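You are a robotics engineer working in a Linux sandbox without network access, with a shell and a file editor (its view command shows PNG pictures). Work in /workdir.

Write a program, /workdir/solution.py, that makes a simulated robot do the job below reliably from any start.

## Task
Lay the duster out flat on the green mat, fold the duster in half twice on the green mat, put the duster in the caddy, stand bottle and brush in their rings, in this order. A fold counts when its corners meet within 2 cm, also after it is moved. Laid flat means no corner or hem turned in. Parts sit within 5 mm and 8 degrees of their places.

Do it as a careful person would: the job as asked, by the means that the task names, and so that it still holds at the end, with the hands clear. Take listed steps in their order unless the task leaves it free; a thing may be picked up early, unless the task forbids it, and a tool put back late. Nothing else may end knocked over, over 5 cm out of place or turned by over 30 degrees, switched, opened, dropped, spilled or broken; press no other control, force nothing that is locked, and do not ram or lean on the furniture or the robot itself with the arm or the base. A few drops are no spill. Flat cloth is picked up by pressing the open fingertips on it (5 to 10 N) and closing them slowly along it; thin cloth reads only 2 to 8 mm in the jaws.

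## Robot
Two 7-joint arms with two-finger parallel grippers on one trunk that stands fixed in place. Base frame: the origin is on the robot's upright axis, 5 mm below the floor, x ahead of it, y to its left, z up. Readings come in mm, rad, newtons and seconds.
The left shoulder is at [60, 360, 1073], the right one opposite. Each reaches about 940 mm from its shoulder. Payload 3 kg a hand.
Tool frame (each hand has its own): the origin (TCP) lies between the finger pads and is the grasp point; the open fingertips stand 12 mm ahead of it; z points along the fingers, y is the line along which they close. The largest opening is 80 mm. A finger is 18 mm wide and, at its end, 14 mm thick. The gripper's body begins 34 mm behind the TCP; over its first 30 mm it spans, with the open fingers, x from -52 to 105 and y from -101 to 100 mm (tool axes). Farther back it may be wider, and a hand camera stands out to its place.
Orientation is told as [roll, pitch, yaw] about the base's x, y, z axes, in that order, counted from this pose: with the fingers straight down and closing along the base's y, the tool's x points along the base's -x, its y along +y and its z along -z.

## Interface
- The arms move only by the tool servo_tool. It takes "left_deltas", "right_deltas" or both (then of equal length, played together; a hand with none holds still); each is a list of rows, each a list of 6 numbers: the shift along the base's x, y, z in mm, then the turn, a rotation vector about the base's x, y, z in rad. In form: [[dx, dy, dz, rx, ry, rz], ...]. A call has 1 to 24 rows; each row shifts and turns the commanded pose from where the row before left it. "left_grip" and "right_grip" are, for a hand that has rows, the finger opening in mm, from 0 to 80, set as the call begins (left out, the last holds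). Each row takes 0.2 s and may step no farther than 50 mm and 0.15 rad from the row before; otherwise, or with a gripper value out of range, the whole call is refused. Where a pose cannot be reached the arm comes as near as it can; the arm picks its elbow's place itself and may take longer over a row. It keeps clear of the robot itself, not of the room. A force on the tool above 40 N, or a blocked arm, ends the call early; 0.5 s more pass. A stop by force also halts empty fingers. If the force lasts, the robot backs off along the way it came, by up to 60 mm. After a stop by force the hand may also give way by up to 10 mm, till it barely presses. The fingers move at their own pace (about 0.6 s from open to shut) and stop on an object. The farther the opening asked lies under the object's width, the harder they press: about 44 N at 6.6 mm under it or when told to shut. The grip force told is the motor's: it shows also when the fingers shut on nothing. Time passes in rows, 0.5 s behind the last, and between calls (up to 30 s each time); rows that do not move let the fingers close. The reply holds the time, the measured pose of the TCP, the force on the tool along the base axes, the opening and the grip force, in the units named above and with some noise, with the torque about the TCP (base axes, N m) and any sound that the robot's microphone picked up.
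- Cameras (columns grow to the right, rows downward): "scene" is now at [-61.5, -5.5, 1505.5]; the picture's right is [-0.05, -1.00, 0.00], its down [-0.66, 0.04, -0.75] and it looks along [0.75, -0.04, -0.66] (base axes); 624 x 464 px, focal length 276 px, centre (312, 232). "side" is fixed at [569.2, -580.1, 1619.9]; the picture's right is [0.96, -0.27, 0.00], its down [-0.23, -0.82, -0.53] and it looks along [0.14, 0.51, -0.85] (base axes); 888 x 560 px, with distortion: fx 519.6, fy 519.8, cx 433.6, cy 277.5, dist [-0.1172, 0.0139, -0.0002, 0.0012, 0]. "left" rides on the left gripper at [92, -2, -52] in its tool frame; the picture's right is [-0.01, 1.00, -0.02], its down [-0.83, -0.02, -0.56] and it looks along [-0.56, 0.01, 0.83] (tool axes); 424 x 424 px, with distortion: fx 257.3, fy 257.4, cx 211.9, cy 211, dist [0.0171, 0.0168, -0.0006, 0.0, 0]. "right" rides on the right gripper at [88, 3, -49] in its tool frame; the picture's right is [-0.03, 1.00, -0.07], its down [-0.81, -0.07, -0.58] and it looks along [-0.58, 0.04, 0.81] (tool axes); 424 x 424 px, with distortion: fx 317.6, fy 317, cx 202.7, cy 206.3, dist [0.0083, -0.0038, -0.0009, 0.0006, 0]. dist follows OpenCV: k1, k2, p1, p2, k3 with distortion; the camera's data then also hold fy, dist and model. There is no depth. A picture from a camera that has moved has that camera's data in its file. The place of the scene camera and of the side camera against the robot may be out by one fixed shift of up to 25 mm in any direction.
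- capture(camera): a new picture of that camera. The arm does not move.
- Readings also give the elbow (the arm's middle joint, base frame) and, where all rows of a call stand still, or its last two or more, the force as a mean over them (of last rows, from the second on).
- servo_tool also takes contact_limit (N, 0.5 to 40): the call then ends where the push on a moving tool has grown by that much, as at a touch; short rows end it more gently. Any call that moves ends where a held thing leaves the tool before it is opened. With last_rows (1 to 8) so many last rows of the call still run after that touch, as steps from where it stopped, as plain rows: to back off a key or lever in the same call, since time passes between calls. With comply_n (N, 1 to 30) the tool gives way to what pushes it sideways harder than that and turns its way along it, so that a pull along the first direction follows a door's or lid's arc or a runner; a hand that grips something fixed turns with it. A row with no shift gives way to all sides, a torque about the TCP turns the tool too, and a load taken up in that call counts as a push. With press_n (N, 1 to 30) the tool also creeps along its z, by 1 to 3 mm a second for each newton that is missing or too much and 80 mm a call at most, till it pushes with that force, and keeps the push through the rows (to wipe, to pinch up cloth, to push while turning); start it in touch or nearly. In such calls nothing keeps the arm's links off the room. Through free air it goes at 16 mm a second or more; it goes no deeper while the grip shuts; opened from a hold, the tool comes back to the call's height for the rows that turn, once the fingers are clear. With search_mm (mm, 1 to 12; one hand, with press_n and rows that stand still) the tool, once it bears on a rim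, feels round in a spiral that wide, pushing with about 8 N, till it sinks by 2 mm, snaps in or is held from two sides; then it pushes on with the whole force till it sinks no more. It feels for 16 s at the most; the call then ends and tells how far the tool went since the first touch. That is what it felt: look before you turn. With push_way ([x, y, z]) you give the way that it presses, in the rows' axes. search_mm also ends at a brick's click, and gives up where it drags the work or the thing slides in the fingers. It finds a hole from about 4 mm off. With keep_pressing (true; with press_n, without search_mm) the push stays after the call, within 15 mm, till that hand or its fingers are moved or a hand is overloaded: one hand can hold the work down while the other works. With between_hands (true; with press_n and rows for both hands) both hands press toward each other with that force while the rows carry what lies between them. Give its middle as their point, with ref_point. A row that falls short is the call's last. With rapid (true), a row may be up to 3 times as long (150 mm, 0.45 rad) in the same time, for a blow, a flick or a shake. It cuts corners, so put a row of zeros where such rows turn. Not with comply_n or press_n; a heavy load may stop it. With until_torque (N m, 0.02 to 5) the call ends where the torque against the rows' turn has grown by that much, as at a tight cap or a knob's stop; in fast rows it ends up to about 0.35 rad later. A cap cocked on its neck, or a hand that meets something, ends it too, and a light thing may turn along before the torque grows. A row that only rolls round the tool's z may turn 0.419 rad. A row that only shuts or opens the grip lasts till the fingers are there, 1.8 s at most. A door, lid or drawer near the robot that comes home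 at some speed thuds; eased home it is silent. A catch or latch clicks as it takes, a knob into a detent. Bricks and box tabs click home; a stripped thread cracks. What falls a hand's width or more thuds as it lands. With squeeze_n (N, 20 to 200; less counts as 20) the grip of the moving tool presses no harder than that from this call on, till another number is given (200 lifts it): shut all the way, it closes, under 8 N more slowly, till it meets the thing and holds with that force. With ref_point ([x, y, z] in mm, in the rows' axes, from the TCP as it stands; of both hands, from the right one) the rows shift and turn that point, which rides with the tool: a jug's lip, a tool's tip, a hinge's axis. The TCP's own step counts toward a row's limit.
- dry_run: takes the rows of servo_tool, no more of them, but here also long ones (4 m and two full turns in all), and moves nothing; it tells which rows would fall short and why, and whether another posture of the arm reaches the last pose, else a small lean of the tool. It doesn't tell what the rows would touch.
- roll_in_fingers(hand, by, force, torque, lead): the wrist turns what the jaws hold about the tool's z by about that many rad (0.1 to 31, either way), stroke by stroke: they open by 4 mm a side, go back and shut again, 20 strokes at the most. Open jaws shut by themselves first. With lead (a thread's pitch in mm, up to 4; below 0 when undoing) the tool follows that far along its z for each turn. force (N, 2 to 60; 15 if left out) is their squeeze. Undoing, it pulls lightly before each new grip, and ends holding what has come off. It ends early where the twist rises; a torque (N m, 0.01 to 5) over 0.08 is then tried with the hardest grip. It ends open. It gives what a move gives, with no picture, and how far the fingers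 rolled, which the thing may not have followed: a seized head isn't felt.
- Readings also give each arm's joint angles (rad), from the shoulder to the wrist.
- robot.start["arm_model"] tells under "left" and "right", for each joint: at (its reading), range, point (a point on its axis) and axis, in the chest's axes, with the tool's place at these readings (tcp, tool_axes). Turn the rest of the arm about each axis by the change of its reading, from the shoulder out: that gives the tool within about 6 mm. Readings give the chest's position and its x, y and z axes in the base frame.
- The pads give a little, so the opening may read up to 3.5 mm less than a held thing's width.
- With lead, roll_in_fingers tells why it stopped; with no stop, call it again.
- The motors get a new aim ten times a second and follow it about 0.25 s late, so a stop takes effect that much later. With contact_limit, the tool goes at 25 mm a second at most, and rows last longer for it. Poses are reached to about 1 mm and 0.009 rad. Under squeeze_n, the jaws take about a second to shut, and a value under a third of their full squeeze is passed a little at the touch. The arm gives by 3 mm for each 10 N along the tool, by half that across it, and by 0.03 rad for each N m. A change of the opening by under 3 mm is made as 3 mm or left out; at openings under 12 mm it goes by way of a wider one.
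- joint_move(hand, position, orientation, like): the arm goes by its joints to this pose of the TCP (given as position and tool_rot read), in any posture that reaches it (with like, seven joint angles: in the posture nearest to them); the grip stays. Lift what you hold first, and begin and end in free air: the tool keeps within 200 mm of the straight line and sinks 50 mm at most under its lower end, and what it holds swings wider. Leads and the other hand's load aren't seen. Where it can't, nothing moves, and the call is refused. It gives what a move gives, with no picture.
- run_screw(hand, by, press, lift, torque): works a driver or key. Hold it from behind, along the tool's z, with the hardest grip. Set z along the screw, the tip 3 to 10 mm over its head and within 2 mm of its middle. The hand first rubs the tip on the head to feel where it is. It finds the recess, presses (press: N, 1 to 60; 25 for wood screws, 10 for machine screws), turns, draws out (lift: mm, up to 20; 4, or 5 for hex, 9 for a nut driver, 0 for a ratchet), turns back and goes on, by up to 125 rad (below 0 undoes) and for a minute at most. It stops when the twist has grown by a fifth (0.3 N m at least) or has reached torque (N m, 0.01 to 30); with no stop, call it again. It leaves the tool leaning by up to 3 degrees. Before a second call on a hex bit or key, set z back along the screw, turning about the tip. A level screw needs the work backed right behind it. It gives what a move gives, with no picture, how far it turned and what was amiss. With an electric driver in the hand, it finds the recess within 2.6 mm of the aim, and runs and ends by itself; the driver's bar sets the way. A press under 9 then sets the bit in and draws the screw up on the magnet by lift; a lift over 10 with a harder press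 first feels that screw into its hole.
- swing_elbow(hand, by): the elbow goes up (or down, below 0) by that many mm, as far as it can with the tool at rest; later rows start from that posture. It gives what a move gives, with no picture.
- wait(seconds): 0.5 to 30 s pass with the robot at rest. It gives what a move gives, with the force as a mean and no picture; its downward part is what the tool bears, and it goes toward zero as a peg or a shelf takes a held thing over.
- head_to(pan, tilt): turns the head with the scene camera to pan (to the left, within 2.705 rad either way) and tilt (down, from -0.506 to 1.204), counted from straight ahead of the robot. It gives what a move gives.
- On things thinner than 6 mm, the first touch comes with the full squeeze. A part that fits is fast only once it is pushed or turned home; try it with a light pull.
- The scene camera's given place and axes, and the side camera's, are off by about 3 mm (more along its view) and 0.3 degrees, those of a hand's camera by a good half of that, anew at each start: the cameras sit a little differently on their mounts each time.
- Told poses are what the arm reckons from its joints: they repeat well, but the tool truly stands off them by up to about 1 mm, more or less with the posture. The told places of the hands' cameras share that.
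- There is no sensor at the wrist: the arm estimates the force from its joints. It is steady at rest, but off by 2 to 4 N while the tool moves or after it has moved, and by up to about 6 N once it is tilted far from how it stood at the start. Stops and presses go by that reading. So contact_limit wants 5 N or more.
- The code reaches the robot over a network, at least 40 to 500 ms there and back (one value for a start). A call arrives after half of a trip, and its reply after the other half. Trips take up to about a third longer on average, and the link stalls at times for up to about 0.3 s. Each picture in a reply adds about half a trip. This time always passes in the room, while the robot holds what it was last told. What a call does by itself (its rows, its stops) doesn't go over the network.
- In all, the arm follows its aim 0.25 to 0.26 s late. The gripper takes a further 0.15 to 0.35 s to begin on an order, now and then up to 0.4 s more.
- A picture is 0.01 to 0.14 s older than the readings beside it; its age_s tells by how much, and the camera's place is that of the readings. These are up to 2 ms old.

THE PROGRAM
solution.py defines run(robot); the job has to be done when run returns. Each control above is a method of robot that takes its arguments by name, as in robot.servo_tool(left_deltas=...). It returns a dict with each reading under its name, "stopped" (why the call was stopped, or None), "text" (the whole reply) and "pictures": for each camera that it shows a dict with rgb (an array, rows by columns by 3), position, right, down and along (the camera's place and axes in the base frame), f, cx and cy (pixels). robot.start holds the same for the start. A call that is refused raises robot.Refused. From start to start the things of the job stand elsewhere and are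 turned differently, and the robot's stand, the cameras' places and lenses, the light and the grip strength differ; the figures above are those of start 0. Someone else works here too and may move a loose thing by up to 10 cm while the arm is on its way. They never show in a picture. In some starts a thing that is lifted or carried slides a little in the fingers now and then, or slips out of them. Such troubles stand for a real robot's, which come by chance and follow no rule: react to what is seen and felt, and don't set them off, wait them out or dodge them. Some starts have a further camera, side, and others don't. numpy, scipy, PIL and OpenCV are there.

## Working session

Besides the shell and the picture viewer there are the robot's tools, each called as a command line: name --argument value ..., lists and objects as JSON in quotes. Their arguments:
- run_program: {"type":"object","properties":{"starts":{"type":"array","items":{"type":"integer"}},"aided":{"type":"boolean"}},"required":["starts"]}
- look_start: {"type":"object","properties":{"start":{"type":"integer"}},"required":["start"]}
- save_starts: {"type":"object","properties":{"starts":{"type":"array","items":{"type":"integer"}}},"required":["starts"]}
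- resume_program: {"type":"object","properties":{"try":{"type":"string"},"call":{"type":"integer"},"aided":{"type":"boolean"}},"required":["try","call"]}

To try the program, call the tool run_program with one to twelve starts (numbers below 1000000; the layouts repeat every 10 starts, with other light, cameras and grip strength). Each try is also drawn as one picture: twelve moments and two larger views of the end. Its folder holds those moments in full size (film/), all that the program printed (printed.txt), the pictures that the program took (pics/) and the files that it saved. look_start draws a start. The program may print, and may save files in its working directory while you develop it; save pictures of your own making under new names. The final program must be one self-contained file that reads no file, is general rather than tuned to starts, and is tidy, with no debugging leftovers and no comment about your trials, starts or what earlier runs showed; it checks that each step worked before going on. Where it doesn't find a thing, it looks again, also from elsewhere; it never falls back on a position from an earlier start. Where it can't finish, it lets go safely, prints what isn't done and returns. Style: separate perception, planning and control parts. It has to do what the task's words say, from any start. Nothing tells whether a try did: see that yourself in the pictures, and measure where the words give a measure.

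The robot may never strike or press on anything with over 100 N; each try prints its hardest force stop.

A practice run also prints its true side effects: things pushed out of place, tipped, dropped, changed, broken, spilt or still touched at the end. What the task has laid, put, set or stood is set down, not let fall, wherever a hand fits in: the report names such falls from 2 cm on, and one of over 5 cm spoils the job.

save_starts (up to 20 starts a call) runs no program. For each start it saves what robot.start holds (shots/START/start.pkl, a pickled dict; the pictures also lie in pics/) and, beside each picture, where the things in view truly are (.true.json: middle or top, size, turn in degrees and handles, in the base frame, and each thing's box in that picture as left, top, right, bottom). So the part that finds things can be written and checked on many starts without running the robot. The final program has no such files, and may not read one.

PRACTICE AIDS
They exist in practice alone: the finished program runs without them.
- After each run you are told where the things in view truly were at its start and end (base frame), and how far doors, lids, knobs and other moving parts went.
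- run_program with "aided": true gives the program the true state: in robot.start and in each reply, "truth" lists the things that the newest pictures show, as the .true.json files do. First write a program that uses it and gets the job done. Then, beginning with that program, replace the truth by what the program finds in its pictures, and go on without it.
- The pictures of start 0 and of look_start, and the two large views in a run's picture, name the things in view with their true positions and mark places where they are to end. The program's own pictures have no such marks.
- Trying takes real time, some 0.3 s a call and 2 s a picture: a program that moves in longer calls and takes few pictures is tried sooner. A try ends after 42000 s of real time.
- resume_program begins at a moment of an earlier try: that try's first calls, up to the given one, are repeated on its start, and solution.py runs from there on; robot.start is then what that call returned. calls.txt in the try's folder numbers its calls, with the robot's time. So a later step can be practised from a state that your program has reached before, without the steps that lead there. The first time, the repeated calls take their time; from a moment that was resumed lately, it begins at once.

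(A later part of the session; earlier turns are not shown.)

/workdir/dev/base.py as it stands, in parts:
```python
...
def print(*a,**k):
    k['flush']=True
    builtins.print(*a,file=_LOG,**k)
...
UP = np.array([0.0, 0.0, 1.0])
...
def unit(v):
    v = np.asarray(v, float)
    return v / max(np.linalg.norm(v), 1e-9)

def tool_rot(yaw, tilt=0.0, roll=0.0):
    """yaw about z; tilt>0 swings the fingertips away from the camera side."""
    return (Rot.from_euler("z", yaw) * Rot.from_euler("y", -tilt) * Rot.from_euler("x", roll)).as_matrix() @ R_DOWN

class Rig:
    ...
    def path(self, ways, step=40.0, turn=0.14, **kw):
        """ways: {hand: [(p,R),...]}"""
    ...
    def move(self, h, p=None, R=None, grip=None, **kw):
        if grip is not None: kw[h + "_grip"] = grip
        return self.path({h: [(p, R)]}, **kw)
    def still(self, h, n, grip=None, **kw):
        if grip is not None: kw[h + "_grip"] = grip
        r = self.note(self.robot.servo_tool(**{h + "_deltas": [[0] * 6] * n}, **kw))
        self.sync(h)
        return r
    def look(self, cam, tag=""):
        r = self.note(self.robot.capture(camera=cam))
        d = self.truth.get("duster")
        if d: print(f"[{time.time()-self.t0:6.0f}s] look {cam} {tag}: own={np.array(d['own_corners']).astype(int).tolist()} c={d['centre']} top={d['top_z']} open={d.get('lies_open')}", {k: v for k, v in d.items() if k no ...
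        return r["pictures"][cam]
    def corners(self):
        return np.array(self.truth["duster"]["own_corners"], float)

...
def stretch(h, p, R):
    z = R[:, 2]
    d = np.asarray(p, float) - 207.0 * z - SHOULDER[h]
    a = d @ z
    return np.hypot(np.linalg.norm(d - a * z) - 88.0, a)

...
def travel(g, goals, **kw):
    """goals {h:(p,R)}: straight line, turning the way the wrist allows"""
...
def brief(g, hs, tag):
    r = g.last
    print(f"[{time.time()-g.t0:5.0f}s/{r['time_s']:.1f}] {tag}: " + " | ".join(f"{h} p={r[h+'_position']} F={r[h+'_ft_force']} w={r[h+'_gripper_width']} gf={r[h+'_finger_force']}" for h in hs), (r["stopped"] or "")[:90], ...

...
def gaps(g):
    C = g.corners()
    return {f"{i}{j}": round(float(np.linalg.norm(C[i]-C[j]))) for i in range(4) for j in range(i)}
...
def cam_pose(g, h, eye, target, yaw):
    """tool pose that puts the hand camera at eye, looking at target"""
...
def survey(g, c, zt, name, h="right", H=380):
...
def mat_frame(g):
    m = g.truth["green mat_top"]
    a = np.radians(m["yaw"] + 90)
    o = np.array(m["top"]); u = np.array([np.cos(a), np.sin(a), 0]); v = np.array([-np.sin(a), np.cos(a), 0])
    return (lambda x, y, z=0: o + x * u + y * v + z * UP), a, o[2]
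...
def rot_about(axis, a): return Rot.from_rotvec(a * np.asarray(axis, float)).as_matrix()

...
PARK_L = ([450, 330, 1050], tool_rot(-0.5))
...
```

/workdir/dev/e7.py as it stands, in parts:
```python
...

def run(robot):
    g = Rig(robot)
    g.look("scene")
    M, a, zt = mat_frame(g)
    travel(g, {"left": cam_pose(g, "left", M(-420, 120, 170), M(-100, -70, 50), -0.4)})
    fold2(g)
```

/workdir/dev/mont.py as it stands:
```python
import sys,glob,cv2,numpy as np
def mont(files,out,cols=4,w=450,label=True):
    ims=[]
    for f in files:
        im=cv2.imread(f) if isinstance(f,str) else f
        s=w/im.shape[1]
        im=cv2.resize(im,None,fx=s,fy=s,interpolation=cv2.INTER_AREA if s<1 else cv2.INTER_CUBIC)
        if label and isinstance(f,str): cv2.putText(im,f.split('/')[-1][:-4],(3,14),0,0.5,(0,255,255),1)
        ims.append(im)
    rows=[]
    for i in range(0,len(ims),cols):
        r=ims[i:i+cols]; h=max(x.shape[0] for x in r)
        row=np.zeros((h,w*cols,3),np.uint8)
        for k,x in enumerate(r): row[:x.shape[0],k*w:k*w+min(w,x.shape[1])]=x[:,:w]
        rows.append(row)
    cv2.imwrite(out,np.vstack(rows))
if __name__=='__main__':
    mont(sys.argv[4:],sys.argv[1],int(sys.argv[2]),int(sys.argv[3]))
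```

```bash
cd /workdir; d=$(ls -d runs/008*); cut -c1-220 $d/log.txt | grep -v "look right :"; cat > dev/m2.py <<'EOF'
import sys,glob,cv2
sys.path.insert(0,'/workdir/dev')
from mont import mont
d=sys.argv[1]; nl=int(sys.argv[2]); nr=int(sys.argv[3])
L=[cv2.imread(f)[::-1,::-1].copy() for f in sorted(glob.glob(d+'/pics/*left.png'))[-nl:]] if nl else []
R=sorted(glob.glob(d+'/pics/*right.png'))[-nr:] if nr else []
mont(L+R+sorted(glob.glob(d+'/v*.png')),'/workdir/tmp/a.png',5,340)
EOF
python3 dev/m2.py $d 5 6
```

```text
[     0s] look scene : own=[[771, -253, 745], [717, 51, 745], [736, 58, 747], [765, -250, 760]] c=[674.0, -104.0, 749.0] top=763.0 open=0.49 {}
[     1s] look left : own=[[771, -253, 745], [717, 51, 745], [736, 58, 747], [765, -250, 760]] c=[674.0, -104.0, 749.0] top=763.0 open=0.49 {}
[   11s/98.3] pressed: right p=[657.7, 48.0, 761.4] F=[1.7, 0.6, 5.7] w=35.6 gf=0.1 
[   25s/104.2] shut: right p=[657.9, 47.9, 761.1] F=[0.7, 0.8, 7.0] w=7.6 gf=3.6 
[    25s real, 104.2s]  right p=[657.9, 47.9, 761.1] cmd=[657.9  47.9 761.1] rot=[0.004, 0.005, -1.437] F=[0.7, 0.8, 7.0] w=7.6 gf=3.6 q=[0.737, 0.979, -0.176, 1.395, 0.213, 0.78, 1.923] stop=None pics=[]
[   30s/106.3] go: right p=[662.0, 6.7, 848.9] F=[0.5, -1.0, 1.9] w=3.6 gf=28.6 
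[    31s] look left : own=[[771, -253, 745], [712, 52, 745], [700, 50, 802], [765, -250, 760]] c=[675.0, -107.0, 758.0] top=848.0 open=0.45 {}
[   35s/108.6] go: right p=[675.3, -82.0, 892.2] F=[0.5, -2.2, 3.4] w=3.6 gf=28.2 
[    37s] look left : own=[[771, -253, 745], [712, 52, 745], [698, -14, 874], [765, -250, 760]] c=[679.0, -118.0, 768.0] top=894.0 open=0.41 {}
[   41s/111.4] go: right p=[692.1, -204.4, 816.9] F=[0.2, -2.1, 5.1] w=3.6 gf=28.7 
[    43s] look left : own=[[771, -253, 745], [759, -3, 748], [746, -206, 806], [765, -250, 760]] c=[688.0, -147.0, 757.0] top=820.0 open=0.35 {}
[    46s] look left : own=[[771, -253, 745], [759, -2, 748], [750, -232, 761], [765, -249, 760]] c=[688.0, -148.0, 753.0] top=775.0 open=0.36 {}
[    50s] look right fold2: own=[[771, -253, 745], [759, -2, 748], [750, -232, 761], [765, -249, 760]] c=[688.0, -148.0, 753.0] top=775.0 open=0.36 {}
{'10': 251, '20': 34, '21': 231, '30': 17, '31': 247, '32': 23}
[    50s] look left : own=[[771, -253, 745], [759, -2, 748], [750, -232, 761], [765, -249, 760]] c=[688.0, -148.0, 753.0] top=775.0 open=0.36 {}
```

View /workdir/tmp/a.png

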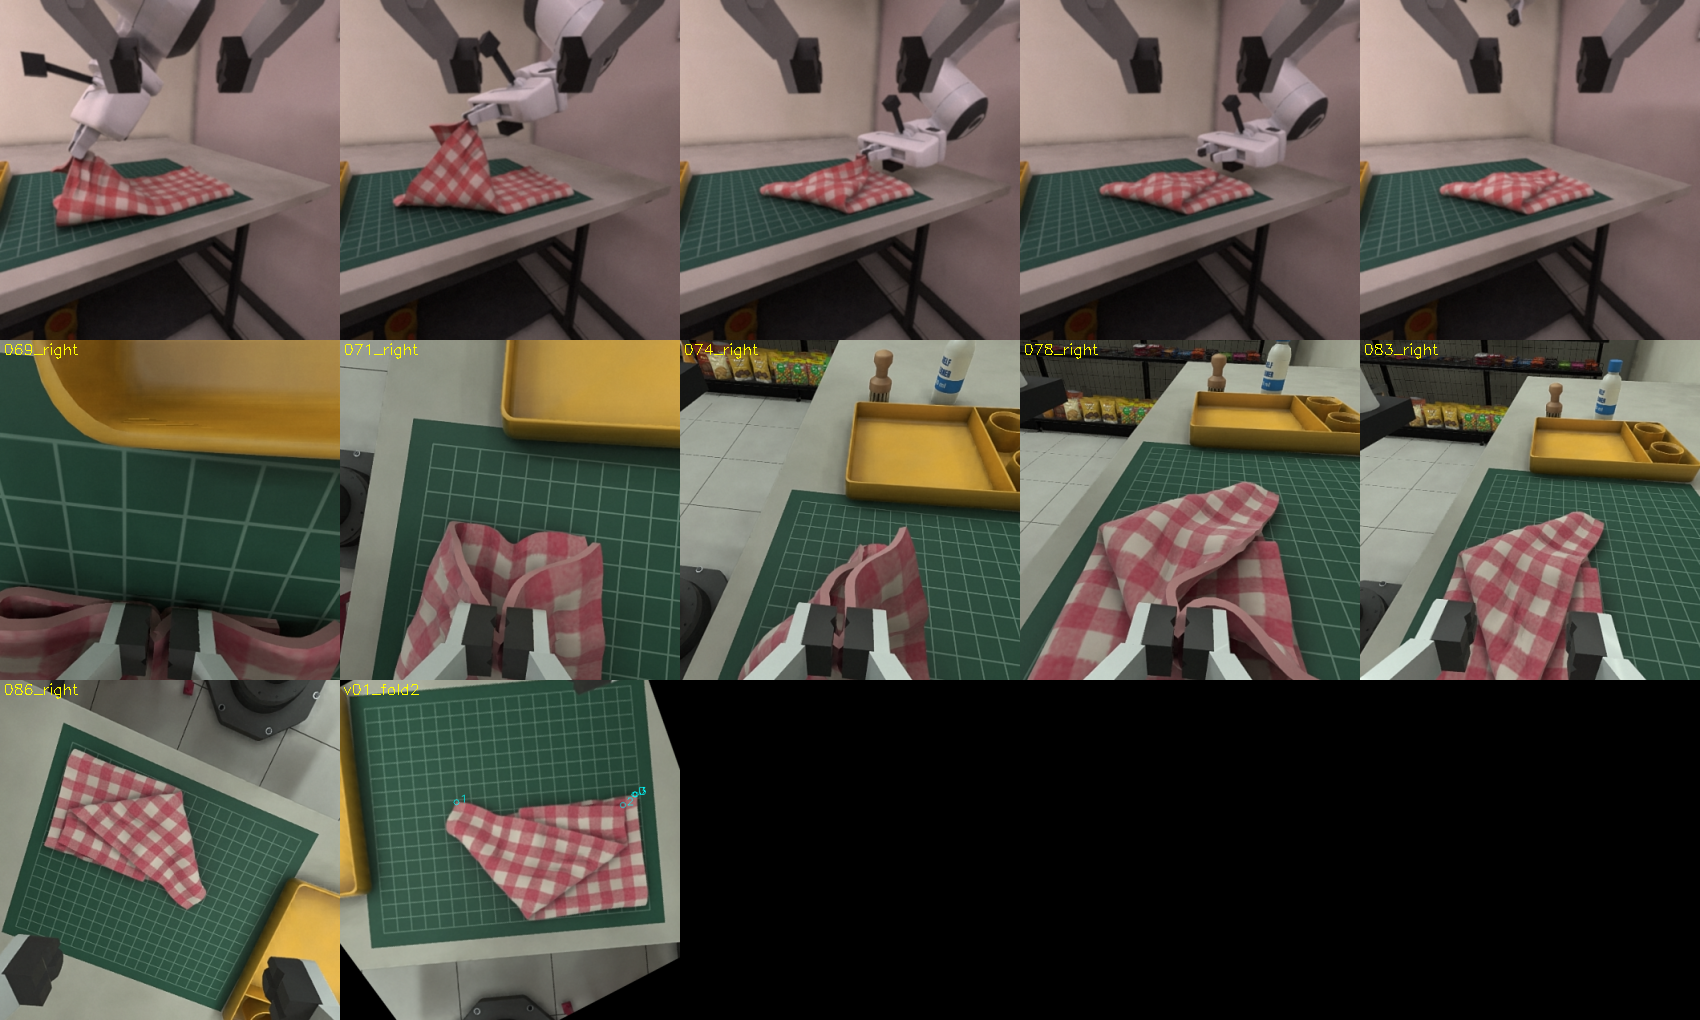

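```bash
cd /workdir/dev && sed -i 's/^    fold2(g)$/    fold2(g, opening=56, inset=14, short=45)/' e7.py && cat base.py e7.py > ../solution.py
```

```text
(no output)
```

resume_program --try "007_start18" --call 45 --aided true

```text
start 18: the program ran to its end; ended at 117 s after 25 calls; force stops 0; side effects: none; picture: runs/009_start18/film.png
truly, at the start (base frame, mm): duster middle [813.0, -329.0, 762.0], its own corners [[803.0, -354.0, 745.0], [920.0, -368.0, 745.0], [783.0, -219.0, 746.0], [662.0, -387.0, 747.0]], 35% lying open; green mat top [752.0, -72.0, 742.0], turned -85.0 degrees; caddy top [723.0, 235.0, 746.0], turned -83.0 degrees; caddy middle [763.0, 240.0, 762.0], turned -83.0 degrees; shelf cleaner bottle middle [771.0, 434.0, 813.0], turned -61.0 degrees; round shelf brush middle [642.0, 387.0, 790.0], turned -78.0 degrees
truly, at the end (base frame, mm): duster middle [686.0, -184.0, 755.0], its own corners [[771.0, -253.0, 745.0], [761.0, -228.0, 769.0], [770.0, -251.0, 765.0], [766.0, -250.0, 751.0]], 26% lying open; green mat top [752.0, -72.0, 742.0], turned -85.0 degrees; caddy top [723.0, 235.0, 746.0], turned -83.0 degrees; caddy middle [763.0, 240.0, 762.0], turned -83.0 degrees; shelf cleaner bottle middle [771.0, 434.0, 813.0], turned -61.0 degrees; round shelf brush middle [642.0, 387.0, 790.0], turned -78.0 degrees
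```

```bash
cd /workdir; d=$(ls -d runs/009*); cut -c1-200 $d/log.txt | grep -v "look right :"; python3 dev/m2.py $d 5 6
```

```text
[     0s] look scene : own=[[771, -253, 745], [717, 51, 745], [736, 58, 747], [765, -250, 760]] c=[674.0, -104.0, 749.0] top=763.0 open=0.49 {}
[     1s] look left : own=[[771, -253, 745], [717, 51, 745], [736, 58, 747], [765, -250, 760]] c=[674.0, -104.0, 749.0] top=763.0 open=0.49 {}
[   12s/98.4] pressed: right p=[658.9, 41.9, 762.3] F=[1.4, -0.7, 6.0] w=55.6 gf=0.1 
[   19s/101.1] shut: right p=[659.4, 41.6, 762.3] F=[0.0, 0.4, 6.7] w=7.6 gf=26.8 
[    19s real, 101.1s]  right p=[659.4, 41.6, 762.3] cmd=[659.4  41.6 762.3] rot=[-0.004, 0.006, -1.442] F=[0.0, 0.4, 6.7] w=7.6 gf=26.8 q=[0.749, 0.976, -0.202, 1.401, 0.246, 0.789, 1.901] stop=None 
[   27s/103.3] go: right p=[662.8, 0.8, 848.9] F=[0.0, -0.4, 2.0] w=7.4 gf=25.3 
[    29s] look left : own=[[771, -253, 745], [676, 33, 795], [695, 47, 798], [765, -249, 760]] c=[676.0, -109.0, 766.0] top=854.0 open=0.42 {}
[   33s/105.5] go: right p=[675.7, -86.7, 892.2] F=[1.6, -1.0, 4.5] w=7.4 gf=25.9 
[    34s] look left : own=[[771, -253, 745], [684, -30, 866], [700, -18, 873], [765, -250, 760]] c=[679.0, -129.0, 782.0] top=898.0 open=0.35 {}
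[   39s/108.5] go: right p=[694.0, -219.4, 817.2] F=[1.1, -2.2, 4.7] w=7.4 gf=25.7 
[    41s] look left : own=[[771, -253, 745], [693, -160, 813], [751, -194, 824], [765, -250, 760]] c=[686.0, -175.0, 762.0] top=824.0 open=0.25 {}
[    45s] look left : own=[[771, -253, 745], [691, -158, 808], [762, -215, 806], [765, -250, 760]] c=[686.0, -176.0, 761.0] top=815.0 open=0.25 {}
[    50s] look right fold2: own=[[771, -253, 745], [761, -228, 769], [770, -251, 765], [766, -250, 751]] c=[686.0, -184.0, 755.0] top=777.0 open=0.26 {}
{'10': 36, '20': 20, '21': 25, '30': 8, '31': 29, '32': 15}
[    50s] look left : own=[[771, -253, 745], [761, -228, 769], [770, -251, 765], [766, -250, 751]] c=[686.0, -184.0, 755.0] top=777.0 open=0.26 {}
```

View /workdir/tmp/a.png

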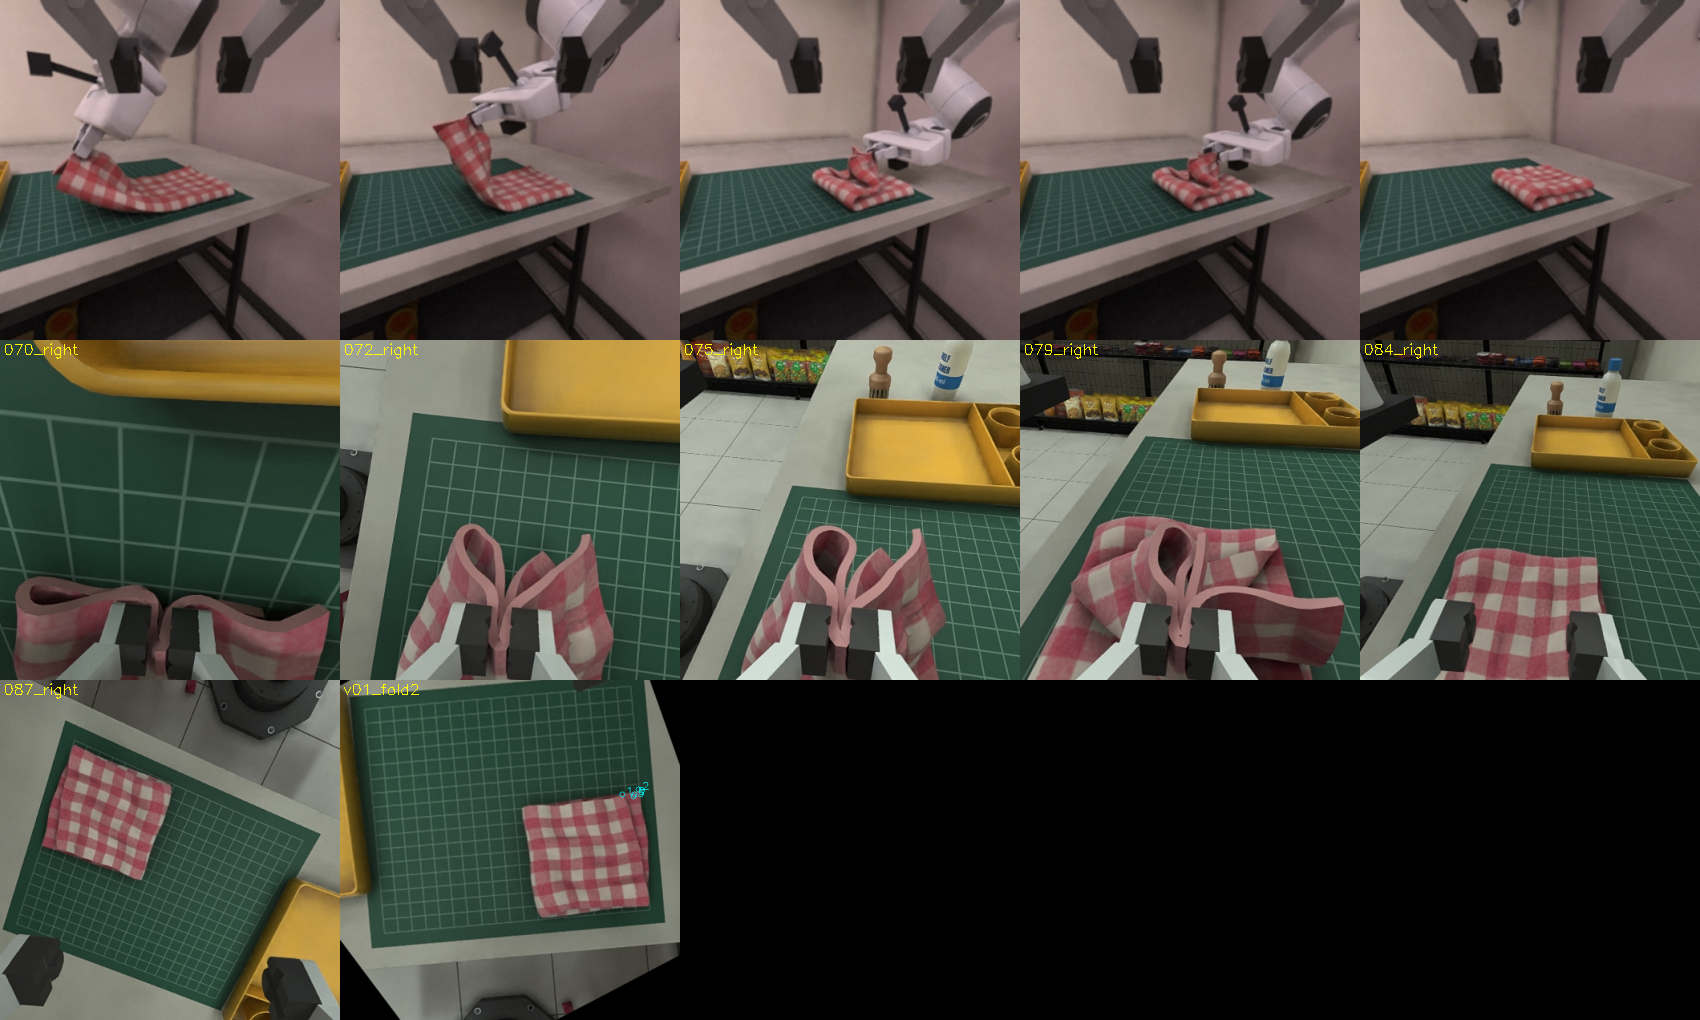

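```bash
cd /workdir/dev && python3 - <<'EOF'
s=open('e7.py').read()
b=open('base.py').read()
open('base.py','w').write(b+s[:s.index("def run(robot)")])
EOF
cat > e8.py <<'EOF'
def carry(g, h, dyaw, off=(0, 0), opening=80, press=8, obs="right"):
    M, a, zt = mat_frame(g)
    c = np.array(g.truth["duster"]["centre"]); c[2] = zt
    bay = g.truth["caddy_top"]; b = np.array(bay["top"]); ab = np.radians(bay["yaw"] + 90)
    th = a + 0.03
    c = c + rot_about(UP, th) @ [*off, 0]; b = b + rot_about(UP, ab) @ [*off, 0]
    for t in np.arange(0, 0.7, 0.05):
        R0, R1 = tool_rot(th + dyaw, t), tool_rot(ab + dyaw, t)
        if stretch(h, c + 25 * UP, R0) < 708 and stretch(h, b + 25 * UP, R1) < 708: break
    print("tilt", t)
    travel(g, {h: (c + 100 * UP, R0)}, **{h + "_grip": opening})
    g.move(h, c + 50 * UP); g.move(h, c + 10 * UP, step=4, contact_limit=6)
    g.still(h, 3, press_n=press); brief(g, [h], "pressed"); g.look(obs)
    g.still(h, 2, press_n=press, grip=0); brief(g, [h], "shut"); g.look(obs)
    hz = g.pose[h][0][2] - zt
    g.move(h, c + 130 * UP, step=20); brief(g, [h], "up"); g.look(obs)
    g.move(h, b + 130 * UP, R1, step=25); brief(g, [h], "over")
    travel(g, {obs: cam_pose(g, obs, b + [-230, -200, 230], b, 0.8)})
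    g.move(h, b + (hz + 3) * UP, step=15); brief(g, [h], "down"); g.look(obs)
    g.still(h, 3, grip=80); g.look(obs)
    g.move(h, b + 130 * UP, step=20); g.look(obs)
    print(gaps(g))
    survey(g, b, zt + 15, "caddy", h=h, H=300)

def run(robot):
    g = Rig(robot)
    g.look("scene")
    M, a, zt = mat_frame(g)
    C = g.corners(); c = np.array(g.truth["duster"]["centre"])
    p = C[1] + 10 * unit((c - C[1]) * [1, 1, 0]); p[2] = zt
    travel(g, {"right": (p + 70 * UP, tool_rot(0))}, right_grip=0)
    g.move("right", p + 10 * UP, step=4, contact_limit=6)
    g.still("right", 10, press_n=10); brief(g, ["right"], "pat"); g.look("left")
    g.move("right", p + 80 * UP); g.look("left"); print(gaps(g))
    travel(g, {"left": PARK_L})
    travel(g, {"right": cam_pose(g, "right", c + [-130, -260, 130], c, 1.1)}, right_grip=80)
    carry(g, "left", np.pi)
EOF
cat base.py e8.py > ../solution.py; tail -1 ../runs/009*/calls.txt
```

```text
70 116.8 s capture
```

resume_program --try "009_start18" --call 70 --aided true

```text
start 18: the program ran to its end; ended at 166 s after 31 calls; force stops 0; side effects: none; picture: runs/010_start18/film.png
truly, at the start (base frame, mm): duster middle [813.0, -329.0, 762.0], its own corners [[803.0, -354.0, 745.0], [920.0, -368.0, 745.0], [783.0, -219.0, 746.0], [662.0, -387.0, 747.0]], 35% lying open; green mat top [752.0, -72.0, 742.0], turned -85.0 degrees; caddy top [723.0, 235.0, 746.0], turned -83.0 degrees; caddy middle [763.0, 240.0, 762.0], turned -83.0 degrees; shelf cleaner bottle middle [771.0, 434.0, 813.0], turned -61.0 degrees; round shelf brush middle [642.0, 387.0, 790.0], turned -78.0 degrees
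truly, at the end (base frame, mm): duster middle [686.0, -183.0, 755.0], its own corners [[771.0, -253.0, 745.0], [762.0, -228.0, 769.0], [770.0, -250.0, 764.0], [766.0, -250.0, 751.0]], 26% lying open; green mat top [752.0, -72.0, 742.0], turned -85.0 degrees; caddy top [723.0, 235.0, 746.0], turned -83.0 degrees; caddy middle [763.0, 240.0, 762.0], turned -83.0 degrees; shelf cleaner bottle middle [771.0, 434.0, 813.0], turned -61.0 degrees; round shelf brush middle [642.0, 387.0, 790.0], turned -78.0 degrees
truly, parts that move: shelf light switch turns from -7 (shut) to 7 (open) degrees: 7 at the start, 7 to 7 on the way, 7 at the end; ceiling light switch turns from -7 (shut) to 7 (open) degrees: 7 at the start, 7 to 7 on the way, 7 at the end
```

```bash
cd /workdir; d=$(ls -d runs/010*); cut -c1-170 $d/log.txt; cat > dev/m2.py <<'EOF'
import sys,glob,cv2
sys.path.insert(0,'/workdir/dev')
from mont import mont
d=sys.argv[1]; nl=int(sys.argv[2]); nr=int(sys.argv[3])
fl=lambda c,n:[cv2.imread(f)[::-1,::-1].copy() for f in sorted(glob.glob(d+f'/pics/*{c}.png'))[-n:]] if n else []
mont(fl('left',nl)+fl('right',nr)+sorted(glob.glob(d+'/v*.png')),'/workdir/tmp/a.png',5,340)
EOF
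python3 dev/m2.py $d 2 7
```

```text
[     1s] look scene : own=[[771, -253, 745], [761, -228, 769], [770, -251, 765], [766, -250, 751]] c=[686.0, -184.0, 755.0] top=777.0 open=0.26 {}
[   13s/125.8] pat: right p=[753.1, -222.9, 766.7] F=[-1.3, -1.1, 9.3] w=0.0 gf=24.6 
[    13s] look left : own=[[771, -252, 745], [762, -228, 752], [771, -248, 759], [766, -249, 750]] c=[686.0, -183.0, 754.0] top=777.0 open=0.26 {}
[    16s] look left : own=[[771, -253, 745], [762, -228, 769], [770, -250, 764], [766, -250, 751]] c=[686.0, -183.0, 755.0] top=777.0 open=0.26 {}
{'10': 36, '20': 19, '21': 24, '30': 8, '31': 29, '32': 14}
[    18s] look right : own=[[771, -253, 745], [762, -228, 769], [770, -250, 764], [766, -250, 751]] c=[686.0, -183.0, 755.0] top=777.0 open=0.26 {}
tilt 0.65
   short left [ 686. -183.  842.] [638.1 -79.2 883.4] ['left hand out of reach, approached as far as the arm can: row 17 (row 17: the arm is stretched; short by 6.0 mm an
   short left [ 686. -183.  792.] [637.5 -80.1 882.3] ['left hand out of reach, approached as far as the arm can: row 1 (row 1: the arm is stretched; short by 36.0 mm and
   short left [ 686. -183.  752.] [636.4 -81.9 876. ] ['left hand out of reach, approached as far as the arm can: row 2 (row 2: the arm is stretched; short by 5.0 mm and 
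[   25s/143.5] pressed: left p=[631.8, -82.6, 866.8] F=[0.3, -1.5, 0.5] w=79.8 gf=0.1 
[    26s] look right : own=[[771, -253, 745], [762, -228, 769], [770, -250, 764], [766, -250, 751]] c=[686.0, -183.0, 755.0] top=777.0 open=0.26 {}
[   27s/145.8] shut: left p=[629.9, -83.5, 862.8] F=[0.4, 0.1, 0.1] w=0.0 gf=24.1 
[    27s] look right : own=[[771, -253, 745], [762, -228, 769], [770, -250, 764], [766, -250, 751]] c=[686.0, -183.0, 755.0] top=777.0 open=0.26 {}
   short left [ 686. -183.  872.] [632.6 -88.6 863.7] ['left hand out of reach, approached as far as the arm can: row 1 (row 1: the arm is stretched; short by 12.0 mm and
[   28s/147.1] up: left p=[632.6, -88.6, 863.7] F=[1.0, -0.8, -0.7] w=0.0 gf=24.1 
[    28s] look right : own=[[771, -253, 745], [762, -228, 769], [770, -250, 764], [766, -250, 751]] c=[686.0, -183.0, 755.0] top=777.0 open=0.26 {}
   short left [723. 235. 876.] [717.6 223.9 875.1] ['left hand out of reach, approached as far as the arm can: row 14 (row 14: the arm is stretched; short by 12.0 mm and 
[   30s/150.8] over: left p=[717.6, 223.9, 875.1] F=[0.2, -0.3, -1.1] w=0.0 gf=23.9 
   short left [723.  235.  869.8] [719.2 229.  873. ] ['left hand out of reach, approached as far as the arm can: row 1 (row 1: the arm is stretched; short by 7.0 mm and 
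[   33s/155.9] down: left p=[719.2, 229.0, 873.0] F=[-0.3, -1.5, -0.3] w=0.0 gf=24.1 
[    33s] look right : own=[[771, -253, 745], [762, -228, 769], [770, -250, 764], [766, -250, 751]] c=[686.0, -183.0, 755.0] top=777.0 open=0.26 {}
[    35s] look right : own=[[771, -253, 745], [762, -228, 769], [770, -250, 764], [766, -250, 751]] c=[686.0, -183.0, 755.0] top=777.0 open=0.26 {}
[    36s] look right : own=[[771, -253, 745], [762, -228, 769], [770, -250, 764], [766, -250, 751]] c=[686.0, -183.0, 755.0] top=777.0 open=0.26 {}
{'10': 36, '20': 19, '21': 24, '30': 8, '31': 29, '32': 14}
[    37s] look left : own=[[771, -253, 745], [762, -228, 769], [770, -250, 764], [766, -250, 751]] c=[686.0, -183.0, 755.0] top=777.0 open=0.26 {}
[    40s] look left caddy: own=[[771, -253, 745], [762, -228, 769], [770, -250, 764], [766, -250, 751]] c=[686.0, -183.0, 755.0] top=777.0 open=0.26 {}
```

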